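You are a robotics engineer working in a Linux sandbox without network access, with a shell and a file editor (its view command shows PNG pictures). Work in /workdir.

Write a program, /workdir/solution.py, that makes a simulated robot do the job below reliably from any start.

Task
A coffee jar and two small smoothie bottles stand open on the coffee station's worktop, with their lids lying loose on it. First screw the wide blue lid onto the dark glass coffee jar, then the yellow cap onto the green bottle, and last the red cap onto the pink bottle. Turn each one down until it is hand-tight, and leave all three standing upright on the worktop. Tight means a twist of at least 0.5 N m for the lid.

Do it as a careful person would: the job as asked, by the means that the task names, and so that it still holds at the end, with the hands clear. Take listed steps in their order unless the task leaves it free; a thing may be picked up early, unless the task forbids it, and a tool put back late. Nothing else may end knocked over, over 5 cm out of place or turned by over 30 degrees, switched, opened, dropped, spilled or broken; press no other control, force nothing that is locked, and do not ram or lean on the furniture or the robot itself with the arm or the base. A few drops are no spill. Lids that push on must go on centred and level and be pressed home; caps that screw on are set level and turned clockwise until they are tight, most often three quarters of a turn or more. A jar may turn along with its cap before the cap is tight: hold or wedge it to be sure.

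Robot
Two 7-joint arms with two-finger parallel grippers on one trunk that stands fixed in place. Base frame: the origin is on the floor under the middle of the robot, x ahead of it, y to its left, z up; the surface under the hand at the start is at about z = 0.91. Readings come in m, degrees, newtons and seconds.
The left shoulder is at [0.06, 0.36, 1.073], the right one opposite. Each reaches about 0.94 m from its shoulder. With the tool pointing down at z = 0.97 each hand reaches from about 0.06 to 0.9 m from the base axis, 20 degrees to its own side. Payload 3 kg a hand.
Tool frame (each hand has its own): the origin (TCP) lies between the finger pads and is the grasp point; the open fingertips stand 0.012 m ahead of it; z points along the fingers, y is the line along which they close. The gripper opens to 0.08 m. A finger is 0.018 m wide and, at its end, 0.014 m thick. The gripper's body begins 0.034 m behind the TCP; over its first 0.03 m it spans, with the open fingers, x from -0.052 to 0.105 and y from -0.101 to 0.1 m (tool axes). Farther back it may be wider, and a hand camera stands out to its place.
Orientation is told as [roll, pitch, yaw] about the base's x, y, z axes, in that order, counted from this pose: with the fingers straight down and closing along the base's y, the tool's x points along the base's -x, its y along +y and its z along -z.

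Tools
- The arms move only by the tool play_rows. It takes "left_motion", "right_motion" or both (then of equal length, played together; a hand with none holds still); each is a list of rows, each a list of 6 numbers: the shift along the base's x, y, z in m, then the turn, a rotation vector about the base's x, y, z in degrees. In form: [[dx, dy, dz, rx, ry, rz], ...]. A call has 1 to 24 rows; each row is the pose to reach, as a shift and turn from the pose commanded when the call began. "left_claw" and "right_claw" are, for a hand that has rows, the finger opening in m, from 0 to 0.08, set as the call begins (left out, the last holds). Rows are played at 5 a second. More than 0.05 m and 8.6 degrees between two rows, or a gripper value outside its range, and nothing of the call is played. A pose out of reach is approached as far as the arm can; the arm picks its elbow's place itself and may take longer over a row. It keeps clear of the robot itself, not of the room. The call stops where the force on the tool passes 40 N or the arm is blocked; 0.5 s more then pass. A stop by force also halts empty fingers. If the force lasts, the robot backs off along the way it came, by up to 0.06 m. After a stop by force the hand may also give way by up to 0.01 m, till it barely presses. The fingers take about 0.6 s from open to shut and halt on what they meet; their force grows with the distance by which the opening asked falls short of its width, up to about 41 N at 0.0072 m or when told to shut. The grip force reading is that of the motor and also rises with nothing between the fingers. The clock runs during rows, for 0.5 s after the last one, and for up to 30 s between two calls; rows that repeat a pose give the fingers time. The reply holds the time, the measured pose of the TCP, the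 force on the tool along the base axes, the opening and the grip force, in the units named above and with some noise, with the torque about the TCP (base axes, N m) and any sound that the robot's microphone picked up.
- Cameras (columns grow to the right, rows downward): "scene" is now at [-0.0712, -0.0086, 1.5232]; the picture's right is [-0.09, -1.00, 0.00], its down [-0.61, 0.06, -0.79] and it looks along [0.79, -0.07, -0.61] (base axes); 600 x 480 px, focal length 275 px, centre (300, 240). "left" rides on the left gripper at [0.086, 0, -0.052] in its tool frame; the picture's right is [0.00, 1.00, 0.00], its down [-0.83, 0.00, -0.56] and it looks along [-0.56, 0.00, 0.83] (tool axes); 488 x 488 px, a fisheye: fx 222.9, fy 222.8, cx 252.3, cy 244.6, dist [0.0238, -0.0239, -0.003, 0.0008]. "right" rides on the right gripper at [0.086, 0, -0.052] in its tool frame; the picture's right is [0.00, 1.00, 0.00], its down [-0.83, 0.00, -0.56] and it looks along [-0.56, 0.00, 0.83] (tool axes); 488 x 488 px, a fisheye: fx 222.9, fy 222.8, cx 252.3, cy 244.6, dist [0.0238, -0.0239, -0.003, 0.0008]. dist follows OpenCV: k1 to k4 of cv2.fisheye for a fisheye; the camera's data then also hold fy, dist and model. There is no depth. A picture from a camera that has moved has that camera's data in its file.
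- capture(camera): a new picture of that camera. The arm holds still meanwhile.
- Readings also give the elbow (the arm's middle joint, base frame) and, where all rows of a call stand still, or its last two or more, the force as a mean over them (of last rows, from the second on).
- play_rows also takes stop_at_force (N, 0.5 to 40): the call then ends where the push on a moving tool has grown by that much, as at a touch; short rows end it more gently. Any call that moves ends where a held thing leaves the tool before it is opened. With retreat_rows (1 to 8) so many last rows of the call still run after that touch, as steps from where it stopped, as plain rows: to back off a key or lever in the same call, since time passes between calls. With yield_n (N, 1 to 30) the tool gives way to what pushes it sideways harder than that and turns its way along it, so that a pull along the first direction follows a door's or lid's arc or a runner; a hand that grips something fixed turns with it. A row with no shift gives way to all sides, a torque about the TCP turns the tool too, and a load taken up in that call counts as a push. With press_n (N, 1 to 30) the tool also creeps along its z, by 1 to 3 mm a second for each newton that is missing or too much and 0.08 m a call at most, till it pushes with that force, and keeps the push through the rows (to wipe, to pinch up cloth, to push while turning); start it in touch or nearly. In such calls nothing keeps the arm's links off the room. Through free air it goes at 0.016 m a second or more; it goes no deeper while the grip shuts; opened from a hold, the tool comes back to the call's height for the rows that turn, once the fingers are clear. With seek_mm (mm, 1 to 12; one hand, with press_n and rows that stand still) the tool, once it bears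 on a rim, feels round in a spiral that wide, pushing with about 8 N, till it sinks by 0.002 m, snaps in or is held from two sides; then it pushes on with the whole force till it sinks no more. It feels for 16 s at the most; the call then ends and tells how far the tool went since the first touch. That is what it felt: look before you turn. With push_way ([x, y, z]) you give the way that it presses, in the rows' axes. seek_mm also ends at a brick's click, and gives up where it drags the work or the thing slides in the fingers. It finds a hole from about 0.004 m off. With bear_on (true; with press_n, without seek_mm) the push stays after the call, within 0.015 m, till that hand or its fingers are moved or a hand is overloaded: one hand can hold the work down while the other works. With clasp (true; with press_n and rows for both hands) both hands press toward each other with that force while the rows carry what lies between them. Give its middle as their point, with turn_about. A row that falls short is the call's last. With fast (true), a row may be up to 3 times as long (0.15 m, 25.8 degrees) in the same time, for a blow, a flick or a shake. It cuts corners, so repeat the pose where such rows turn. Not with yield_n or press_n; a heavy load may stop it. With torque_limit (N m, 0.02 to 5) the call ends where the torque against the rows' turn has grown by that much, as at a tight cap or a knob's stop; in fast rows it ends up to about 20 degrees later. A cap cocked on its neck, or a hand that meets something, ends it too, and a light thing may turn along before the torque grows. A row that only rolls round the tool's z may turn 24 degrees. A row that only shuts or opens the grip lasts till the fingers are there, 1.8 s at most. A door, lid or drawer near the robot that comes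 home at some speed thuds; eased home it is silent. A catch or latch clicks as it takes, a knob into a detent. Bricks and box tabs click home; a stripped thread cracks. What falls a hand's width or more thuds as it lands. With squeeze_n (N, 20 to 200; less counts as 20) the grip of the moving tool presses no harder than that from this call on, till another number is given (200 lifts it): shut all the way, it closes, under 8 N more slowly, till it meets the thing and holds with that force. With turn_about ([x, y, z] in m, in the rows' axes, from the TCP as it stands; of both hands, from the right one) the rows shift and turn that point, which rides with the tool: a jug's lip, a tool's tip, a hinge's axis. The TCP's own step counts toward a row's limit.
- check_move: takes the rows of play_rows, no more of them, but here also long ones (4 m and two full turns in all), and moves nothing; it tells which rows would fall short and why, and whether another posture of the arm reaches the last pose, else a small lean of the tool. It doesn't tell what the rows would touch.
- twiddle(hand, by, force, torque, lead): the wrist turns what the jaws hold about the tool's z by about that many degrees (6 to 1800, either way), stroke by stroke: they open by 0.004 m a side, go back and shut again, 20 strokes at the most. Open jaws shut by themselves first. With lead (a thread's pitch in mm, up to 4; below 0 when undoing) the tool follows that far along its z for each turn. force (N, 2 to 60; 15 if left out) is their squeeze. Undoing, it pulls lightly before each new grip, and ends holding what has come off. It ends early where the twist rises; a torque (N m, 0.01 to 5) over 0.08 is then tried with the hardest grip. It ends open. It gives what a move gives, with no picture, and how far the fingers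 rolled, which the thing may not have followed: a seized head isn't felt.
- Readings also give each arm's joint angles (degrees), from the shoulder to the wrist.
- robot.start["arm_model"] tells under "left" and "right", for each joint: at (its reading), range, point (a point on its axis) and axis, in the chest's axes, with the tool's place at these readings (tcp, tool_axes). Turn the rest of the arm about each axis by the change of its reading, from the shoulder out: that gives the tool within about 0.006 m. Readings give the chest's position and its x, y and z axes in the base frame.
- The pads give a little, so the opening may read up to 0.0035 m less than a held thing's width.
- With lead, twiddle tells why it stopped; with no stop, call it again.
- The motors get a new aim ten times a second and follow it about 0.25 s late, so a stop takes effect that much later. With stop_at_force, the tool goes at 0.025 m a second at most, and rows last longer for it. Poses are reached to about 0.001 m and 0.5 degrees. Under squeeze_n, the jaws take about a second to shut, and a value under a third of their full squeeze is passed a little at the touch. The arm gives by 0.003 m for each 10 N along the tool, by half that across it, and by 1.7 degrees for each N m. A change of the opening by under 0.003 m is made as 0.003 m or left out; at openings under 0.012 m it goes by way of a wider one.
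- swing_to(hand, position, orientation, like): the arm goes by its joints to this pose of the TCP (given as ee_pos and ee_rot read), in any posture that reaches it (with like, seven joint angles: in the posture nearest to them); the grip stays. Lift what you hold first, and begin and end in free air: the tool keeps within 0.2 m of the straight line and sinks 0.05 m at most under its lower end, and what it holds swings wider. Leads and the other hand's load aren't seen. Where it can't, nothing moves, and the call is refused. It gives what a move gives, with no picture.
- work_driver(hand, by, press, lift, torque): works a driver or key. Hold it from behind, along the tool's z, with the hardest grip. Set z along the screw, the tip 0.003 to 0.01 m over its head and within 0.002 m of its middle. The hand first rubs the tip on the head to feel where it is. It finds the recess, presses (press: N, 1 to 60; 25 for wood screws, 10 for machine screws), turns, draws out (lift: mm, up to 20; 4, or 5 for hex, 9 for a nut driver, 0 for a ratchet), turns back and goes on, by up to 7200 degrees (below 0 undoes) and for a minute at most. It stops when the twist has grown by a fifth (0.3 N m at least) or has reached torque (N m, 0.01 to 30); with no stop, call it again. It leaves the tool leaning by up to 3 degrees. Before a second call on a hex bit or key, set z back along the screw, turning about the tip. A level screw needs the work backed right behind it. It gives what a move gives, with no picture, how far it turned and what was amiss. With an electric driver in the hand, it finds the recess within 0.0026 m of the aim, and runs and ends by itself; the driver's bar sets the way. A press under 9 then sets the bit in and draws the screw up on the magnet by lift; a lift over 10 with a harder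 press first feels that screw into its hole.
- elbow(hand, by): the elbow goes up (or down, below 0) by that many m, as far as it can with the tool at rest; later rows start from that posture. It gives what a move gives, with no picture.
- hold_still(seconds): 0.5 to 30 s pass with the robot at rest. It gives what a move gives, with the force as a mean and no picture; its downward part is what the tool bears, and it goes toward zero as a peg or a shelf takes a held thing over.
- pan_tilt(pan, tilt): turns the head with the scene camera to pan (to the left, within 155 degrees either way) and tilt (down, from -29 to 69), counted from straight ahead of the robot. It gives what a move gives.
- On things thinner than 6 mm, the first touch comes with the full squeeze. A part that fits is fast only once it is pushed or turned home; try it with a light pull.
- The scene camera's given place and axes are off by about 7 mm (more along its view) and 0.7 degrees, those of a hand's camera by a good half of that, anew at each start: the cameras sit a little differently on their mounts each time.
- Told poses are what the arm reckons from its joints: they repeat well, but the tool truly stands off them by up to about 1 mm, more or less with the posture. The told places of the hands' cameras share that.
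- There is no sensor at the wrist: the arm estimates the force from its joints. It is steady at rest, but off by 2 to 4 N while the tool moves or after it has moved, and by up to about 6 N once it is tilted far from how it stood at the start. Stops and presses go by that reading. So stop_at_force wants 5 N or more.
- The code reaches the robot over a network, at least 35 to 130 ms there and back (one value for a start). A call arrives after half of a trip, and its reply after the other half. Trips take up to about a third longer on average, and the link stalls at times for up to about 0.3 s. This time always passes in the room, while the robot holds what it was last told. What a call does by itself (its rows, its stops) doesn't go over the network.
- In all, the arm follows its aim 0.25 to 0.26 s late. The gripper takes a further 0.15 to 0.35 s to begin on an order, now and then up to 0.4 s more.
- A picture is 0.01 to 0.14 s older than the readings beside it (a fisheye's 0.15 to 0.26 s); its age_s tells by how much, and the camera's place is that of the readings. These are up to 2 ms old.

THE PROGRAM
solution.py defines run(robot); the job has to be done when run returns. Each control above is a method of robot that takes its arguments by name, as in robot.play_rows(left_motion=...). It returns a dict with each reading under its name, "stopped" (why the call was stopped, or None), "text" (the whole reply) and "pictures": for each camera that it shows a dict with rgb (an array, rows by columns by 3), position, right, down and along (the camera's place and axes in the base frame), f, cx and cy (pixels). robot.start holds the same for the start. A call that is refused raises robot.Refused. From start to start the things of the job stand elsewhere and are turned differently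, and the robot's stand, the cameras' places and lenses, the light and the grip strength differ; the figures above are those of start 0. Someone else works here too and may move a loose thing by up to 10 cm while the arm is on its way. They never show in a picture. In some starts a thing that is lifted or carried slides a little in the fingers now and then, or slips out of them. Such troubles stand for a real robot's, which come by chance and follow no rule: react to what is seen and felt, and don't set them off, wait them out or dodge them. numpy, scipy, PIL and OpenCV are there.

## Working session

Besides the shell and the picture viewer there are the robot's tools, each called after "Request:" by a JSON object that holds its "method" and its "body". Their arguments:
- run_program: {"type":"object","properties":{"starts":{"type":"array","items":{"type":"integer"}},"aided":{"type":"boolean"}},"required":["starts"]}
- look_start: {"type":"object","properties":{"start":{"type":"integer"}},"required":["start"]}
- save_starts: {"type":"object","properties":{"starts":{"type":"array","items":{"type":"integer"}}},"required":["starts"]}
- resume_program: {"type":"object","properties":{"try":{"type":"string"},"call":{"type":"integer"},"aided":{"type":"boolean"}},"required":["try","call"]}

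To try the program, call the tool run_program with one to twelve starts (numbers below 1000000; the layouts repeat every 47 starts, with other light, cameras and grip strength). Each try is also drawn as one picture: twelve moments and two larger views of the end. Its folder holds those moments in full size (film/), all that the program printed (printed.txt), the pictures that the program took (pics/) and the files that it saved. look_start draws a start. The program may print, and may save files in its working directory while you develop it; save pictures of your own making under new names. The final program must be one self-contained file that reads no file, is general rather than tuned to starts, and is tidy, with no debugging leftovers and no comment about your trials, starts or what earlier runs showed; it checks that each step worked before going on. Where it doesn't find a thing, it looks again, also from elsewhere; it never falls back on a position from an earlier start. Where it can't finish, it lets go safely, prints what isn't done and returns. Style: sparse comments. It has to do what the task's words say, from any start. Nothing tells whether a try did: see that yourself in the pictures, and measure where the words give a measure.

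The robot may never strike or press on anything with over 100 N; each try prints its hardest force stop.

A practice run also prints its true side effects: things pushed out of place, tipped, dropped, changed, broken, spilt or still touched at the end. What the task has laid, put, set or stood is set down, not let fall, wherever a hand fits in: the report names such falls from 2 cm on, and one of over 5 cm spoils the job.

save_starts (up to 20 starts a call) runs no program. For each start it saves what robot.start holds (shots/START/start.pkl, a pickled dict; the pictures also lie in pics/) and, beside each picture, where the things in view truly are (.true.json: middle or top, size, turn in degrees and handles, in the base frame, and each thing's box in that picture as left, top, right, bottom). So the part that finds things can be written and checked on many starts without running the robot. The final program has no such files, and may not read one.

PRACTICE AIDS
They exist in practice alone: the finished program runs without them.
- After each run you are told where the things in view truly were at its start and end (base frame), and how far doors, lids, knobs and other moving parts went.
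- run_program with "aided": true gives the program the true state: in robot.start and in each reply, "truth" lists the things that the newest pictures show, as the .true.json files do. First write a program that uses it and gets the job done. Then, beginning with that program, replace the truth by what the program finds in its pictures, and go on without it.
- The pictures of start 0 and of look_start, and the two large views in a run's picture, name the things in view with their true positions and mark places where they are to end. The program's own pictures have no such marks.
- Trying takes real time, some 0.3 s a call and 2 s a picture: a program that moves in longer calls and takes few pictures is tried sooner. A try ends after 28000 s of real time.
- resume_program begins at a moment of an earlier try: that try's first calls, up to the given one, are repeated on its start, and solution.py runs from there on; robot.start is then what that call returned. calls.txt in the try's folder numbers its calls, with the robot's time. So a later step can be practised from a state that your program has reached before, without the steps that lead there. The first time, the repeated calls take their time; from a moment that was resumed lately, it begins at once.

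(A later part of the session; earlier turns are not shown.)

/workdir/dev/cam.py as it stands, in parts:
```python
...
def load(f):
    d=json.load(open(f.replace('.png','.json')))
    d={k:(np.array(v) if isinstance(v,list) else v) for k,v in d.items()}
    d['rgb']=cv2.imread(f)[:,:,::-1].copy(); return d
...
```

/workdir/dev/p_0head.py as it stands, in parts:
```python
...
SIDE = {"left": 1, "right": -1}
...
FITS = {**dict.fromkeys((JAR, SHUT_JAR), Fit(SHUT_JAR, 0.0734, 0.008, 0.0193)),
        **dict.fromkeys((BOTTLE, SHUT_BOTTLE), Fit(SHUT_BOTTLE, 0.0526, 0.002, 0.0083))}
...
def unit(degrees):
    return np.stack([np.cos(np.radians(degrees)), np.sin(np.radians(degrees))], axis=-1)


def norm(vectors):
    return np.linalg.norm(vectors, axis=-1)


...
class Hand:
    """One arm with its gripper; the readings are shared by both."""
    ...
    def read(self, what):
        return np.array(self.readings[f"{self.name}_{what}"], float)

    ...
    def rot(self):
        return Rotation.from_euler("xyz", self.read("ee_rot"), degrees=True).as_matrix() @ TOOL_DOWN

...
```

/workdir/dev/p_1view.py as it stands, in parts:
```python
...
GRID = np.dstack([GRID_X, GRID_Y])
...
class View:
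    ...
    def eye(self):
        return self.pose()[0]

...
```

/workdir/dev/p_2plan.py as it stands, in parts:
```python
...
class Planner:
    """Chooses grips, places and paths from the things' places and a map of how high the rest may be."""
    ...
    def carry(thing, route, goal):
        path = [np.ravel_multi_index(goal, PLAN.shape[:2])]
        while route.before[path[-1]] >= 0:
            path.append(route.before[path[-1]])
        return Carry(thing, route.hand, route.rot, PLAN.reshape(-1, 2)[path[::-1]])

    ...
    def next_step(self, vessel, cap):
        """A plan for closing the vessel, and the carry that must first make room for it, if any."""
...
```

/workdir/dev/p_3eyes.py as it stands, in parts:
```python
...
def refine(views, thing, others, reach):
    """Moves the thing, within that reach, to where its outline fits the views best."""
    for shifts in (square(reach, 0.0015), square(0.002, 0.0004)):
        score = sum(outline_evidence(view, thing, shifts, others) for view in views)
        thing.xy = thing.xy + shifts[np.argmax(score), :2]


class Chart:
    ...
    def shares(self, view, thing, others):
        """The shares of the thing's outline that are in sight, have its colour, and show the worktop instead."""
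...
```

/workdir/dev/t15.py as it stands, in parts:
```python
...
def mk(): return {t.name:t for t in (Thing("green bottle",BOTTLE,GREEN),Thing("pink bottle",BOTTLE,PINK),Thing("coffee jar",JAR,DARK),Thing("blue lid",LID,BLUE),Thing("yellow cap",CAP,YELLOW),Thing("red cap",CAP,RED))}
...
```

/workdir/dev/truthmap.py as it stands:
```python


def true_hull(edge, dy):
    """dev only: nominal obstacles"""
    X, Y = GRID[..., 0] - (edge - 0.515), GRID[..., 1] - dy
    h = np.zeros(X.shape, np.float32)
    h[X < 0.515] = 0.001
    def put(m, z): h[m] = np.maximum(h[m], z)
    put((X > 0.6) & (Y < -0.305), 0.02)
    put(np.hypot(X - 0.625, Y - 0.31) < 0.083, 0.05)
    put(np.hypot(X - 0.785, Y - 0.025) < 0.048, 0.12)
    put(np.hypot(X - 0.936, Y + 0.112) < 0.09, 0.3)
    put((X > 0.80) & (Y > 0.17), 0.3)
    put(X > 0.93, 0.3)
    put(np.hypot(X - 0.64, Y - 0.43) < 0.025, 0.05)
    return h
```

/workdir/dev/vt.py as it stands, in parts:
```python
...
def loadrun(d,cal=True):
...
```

View /workdir/dev/m.png

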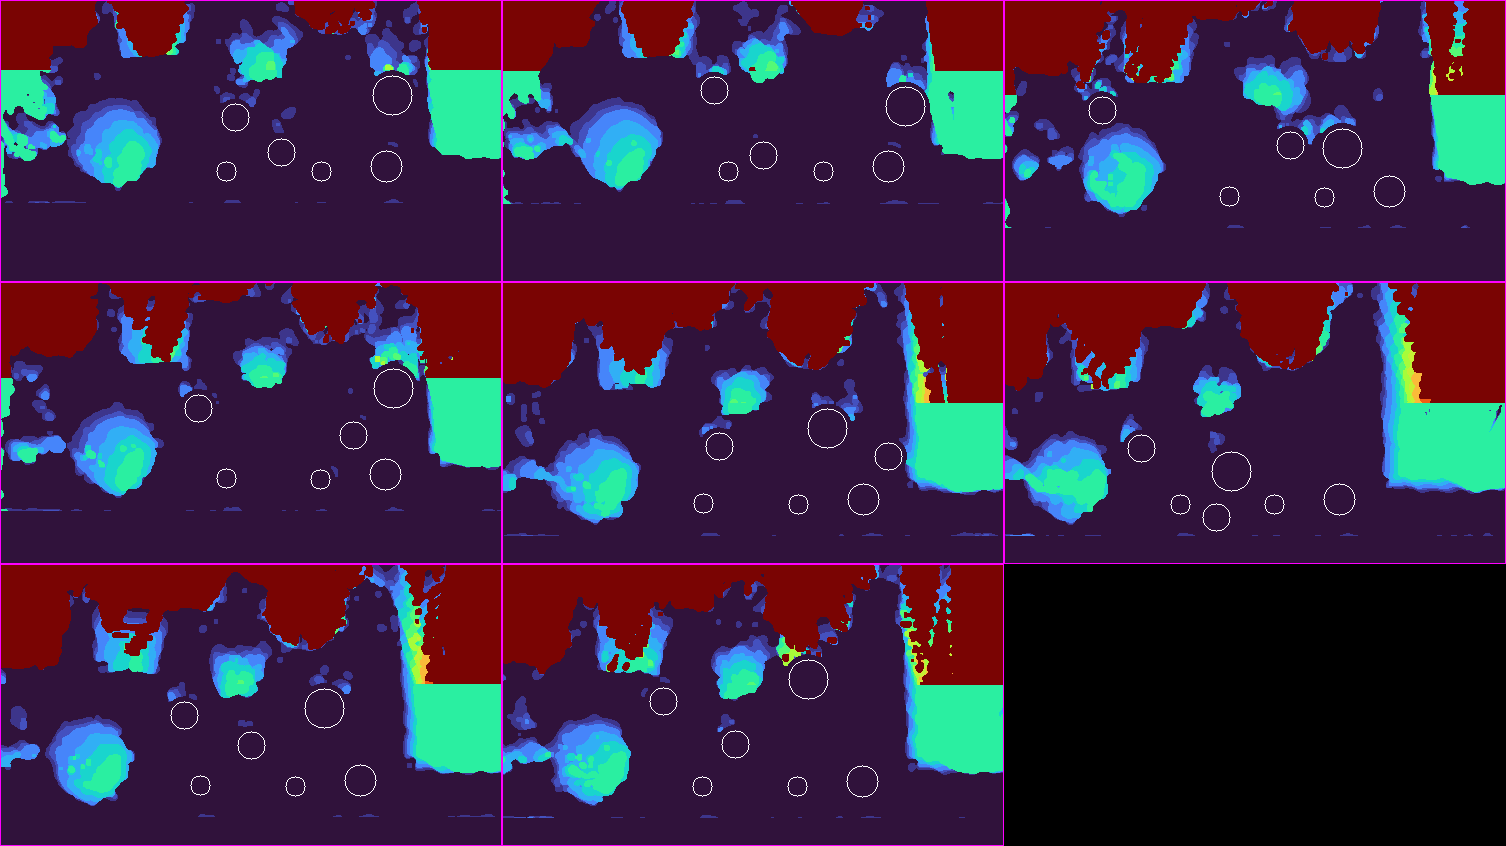

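```bash
cd /workdir && cat > dev/t16.py <<'E'
exec(open('/workdir/dev/t15.py').read().rsplit("if __na"+"me__",1)[0])
exec(open('/workdir/dev/truthmap.py').read())
out=pickle.load(open('/tmp/charts.pkl','rb'))
_p=print
def print(*a): pass
class R: pass
import copy
for d,(C,T0) in out.items():
  r=R(); r.start=pickle.load(open('/workdir/shots/%s/start.pkl'%d.split('start')[1],'rb')); H=[Hand(r,r.start,n) for n in SIDE]
  edge=C.edge; dy=T0['blue lid'].xy[1]+.22
  for hull in (C.hull(T0.values()),true_hull(edge,dy)):
    T=copy.deepcopy(T0); th=[T[n] for n in ('coffee jar','blue lid','green bottle','yellow cap','pink bottle','red cap')]; live=list(th); o=''
    try:
      for v,c in zip(th[::2],th[1::2]):
        for k in range(6):
            P=Planner(H,live,hull,edge); plan,first=P.next_step(v,c)
            if first is None: break
            o+=f' mv {first.thing.name[:3]}({first.path[-1][0]-edge:.2f},{first.path[-1][1]-dy:.2f})'; first.thing.xy=first.path[-1]
        v.xy=plan.carry.path[-1]; v.shape=FITS[v.shape].shut; live.remove(c)
        o+=f' | {v.name[:3]}{plan.cost:.0f} {plan.carry.hand.name[0]}{np.degrees(np.arccos(-plan.carry.rot[2,2])):.0f}{plan.turner.name[0]}({v.xy[0]-edge:.3f},{v.xy[1]-dy:.2f})'
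    except Setback as e: o+=' FAIL '+str(e)
    _p(d[-7:],o,flush=True)
E
cat > dev/t17.py <<'E'
exec(open('/workdir/dev/t15.py').read().rsplit("if __na"+"me__",1)[0])
import copy
out=pickle.load(open('/tmp/charts.pkl','rb')); rng=np.random.default_rng(0); A={}; B={}; O={}
for d,(C,T) in out.items():
    D,m,V=loadrun(d)
    for n,t in T.items():
        t.tint=mk()[n].tint
    for n,t in T.items():
        oth=[o for o in T.values() if o is not t]
        for v in [v for v in V if v.tag.startswith('near') and norm(np.array(v.rd[v.cam+'_ee_pos'][:2])-t.xy)<0.035]:
            near=lambda t:[o for o in T.values() if o is not t and norm(o.xy-v.eye[:2])<norm(t.xy-v.eye[:2])]
            u=copy.copy(t); refine([v],u,oth,.018); A.setdefault(n,[]).append([*C.shares(v,u,near(t)),norm(u.xy-t.xy)*1000])
            for o in oth:
                s=C.shares(v,o,near(o))
                if s[0]>.3: O.setdefault(o.name,[]).append([*s,norm(o.xy-v.eye[:2])])
            for k in range(3):
                u=copy.copy(t); dist=rng.uniform(.025,.06); u.xy=t.xy+dist*unit(rng.uniform(0,360)); known=C.known; C.known=known&(norm(GRID-u.xy)>u.radius+.005)
                refine([v],u,oth,.018); B.setdefault(n,[]).append([*C.shares(v,u,near(t)),norm(u.xy-t.xy)*1000]); C.known=known
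for n in A:
    a,b,o=np.array(A[n]),np.array(B[n]),np.array(O[n]); b=b[b[:,3]>4]
    print(n,'there min',a.min(0).round(2),'max',a.max(0).round(2),'| other max bare %.2f min col %.2f'%(o[:,2].max(),o[:,1].min()))
    print('   gone',' '.join('%.2f/%.2f/%d'%tuple(r[1:]) for r in b[np.argsort(b[:,2]-b[:,1])][:12]))
E
(python dev/t16.py > /tmp/o16 2>&1 &); python dev/t17.py; sleep 20; cat /tmp/o16
```

```text
green bottle there min [1.   0.33 0.   0.42] max [1.   0.47 0.02 4.57] | other max bare 0.08 min col 0.13
   gone 0.38/0.03/38 0.38/0.03/38 0.35/0.01/6 0.33/0.04/39 0.26/0.02/43 0.35/0.13/25 0.31/0.13/19 0.22/0.07/19 0.31/0.19/49 0.29/0.18/50 0.27/0.19/50 0.33/0.25/42
pink bottle there min [1.   0.51 0.   0.81] max [1.   0.57 0.04 3.72] | other max bare 0.07 min col 0.32
   gone 0.55/0.00/5 0.54/0.00/46 0.53/0.00/5 0.50/0.01/14 0.53/0.11/13 0.43/0.03/53 0.42/0.02/53 0.50/0.13/46 0.50/0.13/46 0.34/0.14/45 0.35/0.16/45 0.35/0.18/46
coffee jar there min [1.   0.09 0.   0.8 ] max [1.   0.31 0.06 4.2 ] | other max bare 0.19 min col 0.09
   gone 0.32/0.03/30 0.29/0.10/14 0.19/0.02/35 0.19/0.01/32 0.30/0.14/36 0.23/0.08/39 0.16/0.01/31 0.15/0.01/4 0.22/0.09/40 0.20/0.08/12 0.11/0.01/37 0.18/0.15/14
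blue lid there min [1.   0.97 0.   0.4 ] max [1.   1.   0.   1.36] | other max bare 0.03 min col 0.65
   gone 0.93/0.00/4 0.82/0.00/9 0.81/0.00/11 0.83/0.03/9 0.76/0.02/12 0.79/0.06/13 0.68/0.10/19 0.76/0.23/13 0.43/0.21/31 0.46/0.25/29 0.41/0.23/31 0.31/0.18/37
yellow cap there min [1.   0.99 0.   0.81] max [1. 1. 0. 3.] | other max bare 0.03 min col 0.95
   gone 0.88/0.00/4 0.88/0.00/9 0.84/0.00/10 0.04/0.00/35 0.00/0.00/41 0.00/0.04/45 0.00/0.05/41 0.00/0.07/42 0.03/0.14/36 0.02/0.14/38 0.01/0.18/44 0.00/0.22/40
red cap there min [1.   0.95 0.   0.4 ] max [1.   0.99 0.02 1.36] | other max bare 0.09 min col 0.38
   gone 0.90/0.00/4 0.73/0.00/9 0.54/0.01/14 0.51/0.00/15 0.00/0.00/53 0.01/0.01/37 0.00/0.10/63 0.10/0.27/34 0.00/0.18/43 0.00/0.26/45 0.01/0.29/41 0.00/0.31/44
_start1  mv gre(0.16,-0.07) mv gre(0.16,-0.07) mv gre(0.16,-0.07) mv gre(0.16,-0.07) mv gre(0.16,-0.07) mv gre(0.16,-0.07) | cof43 r10r(0.062,-0.17) mv cof(0.19,-0.24) | gre33 r0r(0.062,0.02) mv gre(0.17,-0.13) | pin16 l20r(0.102,-0.05)
_start1  mv blu(0.06,-0.37) | cof14 r10r(0.066,-0.21) mv cof(0.16,-0.25) | gre6 r0r(0.062,0.03) mv gre(0.18,-0.14) | pin16 l20r(0.114,-0.05)
start14  mv gre(0.22,0.25) | cof90 r10r(0.064,-0.01) mv cof(0.19,-0.25) | gre114 l10r(0.064,0.02) mv gre(0.18,-0.14) | pin53 l30r(0.108,-0.05)
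start14  mv gre(0.21,0.25) | cof26 r10r(0.064,-0.01) mv cof(0.19,-0.21) | gre26 l10r(0.064,0.03) mv gre(0.09,-0.27) | pin23 l30r(0.112,-0.05)
start17  mv gre(0.18,0.03) | cof87 r0r(0.064,0.02) | gre79 l20r(0.064,0.17) mv gre(0.18,0.09) mv cof(0.16,-0.12) mv red(0.06,0.05) | pin62 l20l(0.064,0.20)
```

```bash
cd /workdir && cat /tmp/o16; df -h /workdir | tail -1; grep -n "seek" -B3 -A10 runs/019_start3/solution.py | tail -60; cat runs/019_start3/log.txt | cut -c1-250 | tail -30
```

```text
_start1  mv gre(0.16,-0.07) mv gre(0.16,-0.07) mv gre(0.16,-0.07) mv gre(0.16,-0.07) mv gre(0.16,-0.07) mv gre(0.16,-0.07) | cof43 r10r(0.062,-0.17) mv cof(0.19,-0.24) | gre33 r0r(0.062,0.02) mv gre(0.17,-0.13) | pin16 l20r(0.102,-0.05)
_start1  mv blu(0.06,-0.37) | cof14 r10r(0.066,-0.21) mv cof(0.16,-0.25) | gre6 r0r(0.062,0.03) mv gre(0.18,-0.14) | pin16 l20r(0.114,-0.05)
start14  mv gre(0.22,0.25) | cof90 r10r(0.064,-0.01) mv cof(0.19,-0.25) | gre114 l10r(0.064,0.02) mv gre(0.18,-0.14) | pin53 l30r(0.108,-0.05)
start14  mv gre(0.21,0.25) | cof26 r10r(0.064,-0.01) mv cof(0.19,-0.21) | gre26 l10r(0.064,0.03) mv gre(0.09,-0.27) | pin23 l30r(0.112,-0.05)
start17  mv gre(0.18,0.03) | cof87 r0r(0.064,0.02) | gre79 l20r(0.064,0.17) mv gre(0.18,0.09) mv cof(0.16,-0.12) mv red(0.06,0.05) | pin62 l20l(0.064,0.20)
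start17  mv gre(0.18,0.04) | cof15 r0r(0.064,0.02) | gre32 l20r(0.064,0.17) mv cof(0.22,-0.13) mv cof(0.22,-0.13) mv cof(0.22,-0.13) mv cof(0.22,-0.13) mv cof(0.22,-0.13) mv cof(0.22,-0.13) | pin39 l20r(0.112,-0.05)
_start2  | cof166 r10r(0.062,-0.01) mv cof(0.16,0.04) | gre37 r0r(0.086,-0.23) mv cof(0.22,-0.10) | pin31 l10r(0.094,-0.05)
_start2  | cof30 r10r(0.062,-0.01) mv cof(0.18,-0.01) | gre9 r0r(0.074,-0.24) | pin30 l10r(0.062,-0.07)
start28  | cof55 r0r(0.064,-0.01) mv cof(0.18,-0.05) | gre53 r0r(0.072,-0.29) | pin31 l0l(0.064,-0.11)
start28  | cof18 r0r(0.064,-0.01) mv cof(0.18,-0.05) | gre5 r0r(0.112,-0.26) | pin19 l0l(0.064,0.01)
start29  mv pin(0.24,0.14) | cof53 l0l(0.064,0.21) | gre52 l0l(0.064,0.03) mv gre(0.22,-0.03) | pin52 l0r(0.112,-0.05)
start29  mv pin(0.20,0.20) | cof30 l0l(0.060,0.18) | gre4 l0l(0.064,0.03) mv gre(0.20,-0.11) mv cof(0.26,0.12) | pin22 l0l(0.112,-0.05)
_start3  mv gre(0.19,-0.27) | cof32 r0r(0.062,-0.01) mv cof(0.18,-0.06) | gre24 r0r(0.078,-0.29) | pin32 l0l(0.062,-0.11)
_start3  mv gre(0.19,0.03) | cof17 r0r(0.062,-0.01) mv cof(0.24,-0.09) | gre12 l0l(0.062,0.03) mv gre(0.16,-0.18) | pin17 l0l(0.110,-0.05)
_start9  | cof120 r20r(0.060,-0.02) mv cof(0.19,-0.09) | gre45 l0l(0.064,0.21) | pin42 l0r(0.060,-0.06)
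_start9  | cof104 r10r(0.056,-0.01) mv cof(0.23,-0.07) | gre9 l0l(0.064,0.03) mv gre(0.16,-0.16) | pin25 l20l(0.100,-0.05)
/dev/vda        252G  2.2G   79G   3% /
   plan coffee jar 184 ('green bottle', array([0.704, 0.028]))
  22 l gre took p[661.9 -1.8 1056.4] F[0 -0.1 0.2] w34.8/20 s[0.1 -0.2 -72.4] y-34 t0
-3.3 -3.3 -2.7 -3.6 -2.3   29 l gre carried None p[703.6 27.5 1062.6] F[-0.8 -0.6 -2.1] w34.8/20 s[-0.6 -0.5 -72.6] y-34 t0
   plan coffee jar 19 None
  51 r cof took p[735.9 -150.3 1061.8] F[1 -0.1 -0.8] w58.7/20 c[-0.9 0.3 -69.8] y80 t0
-4.8 -5.3 -6.4 -5.8 1.6   58 r cof carried DRAG None p[695.7 -108.8 1069.4] F[1.9 -3.6 0.9] w58.7/20 c[1.3 -2.2 -76.4] y79 t3
  60 r cof carried None p[703.1 -114.7 1068.6] F[-3.1 -1.5 3.5] w58.4/20 c[-2.1 0.7 -76.6] y78 t1
   plan coffee jar 16 None
  76 r cof took p[698.5 -114.7 1061.8] F[1 -0.3 -1.1] w58.4/19 c[0.5 0.7 -69.8] y78 t0
-6.3 2.2   79 r cof carried DRAG stopped in row 3 (right hand): the force on the tool changed by as much as was asked; the commanded pose now lies on the row's line, as far along as the tool got p[687.9 -99.8 1068.7] F[0.8 -0.9 1] w58.1/21 c[2.1 -0.2
  81 r cof carried stopped in row 3 (right hand): the force on the tool changed by as much as was asked; the commanded pose now lies on the row's line, as far along as the tool got p[696.4 -106.5 1069.9] F[-0.1 4.4 3.1] w58.0/21 c[-1.4 2.5 -76.9] y77
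SETBACK the coffee jar did not get to its place: stopped in row 3 (right hand): the force on the tool changed by as much as was asked; the commanded pose now lies on the row's line, as far along as the tool got
```

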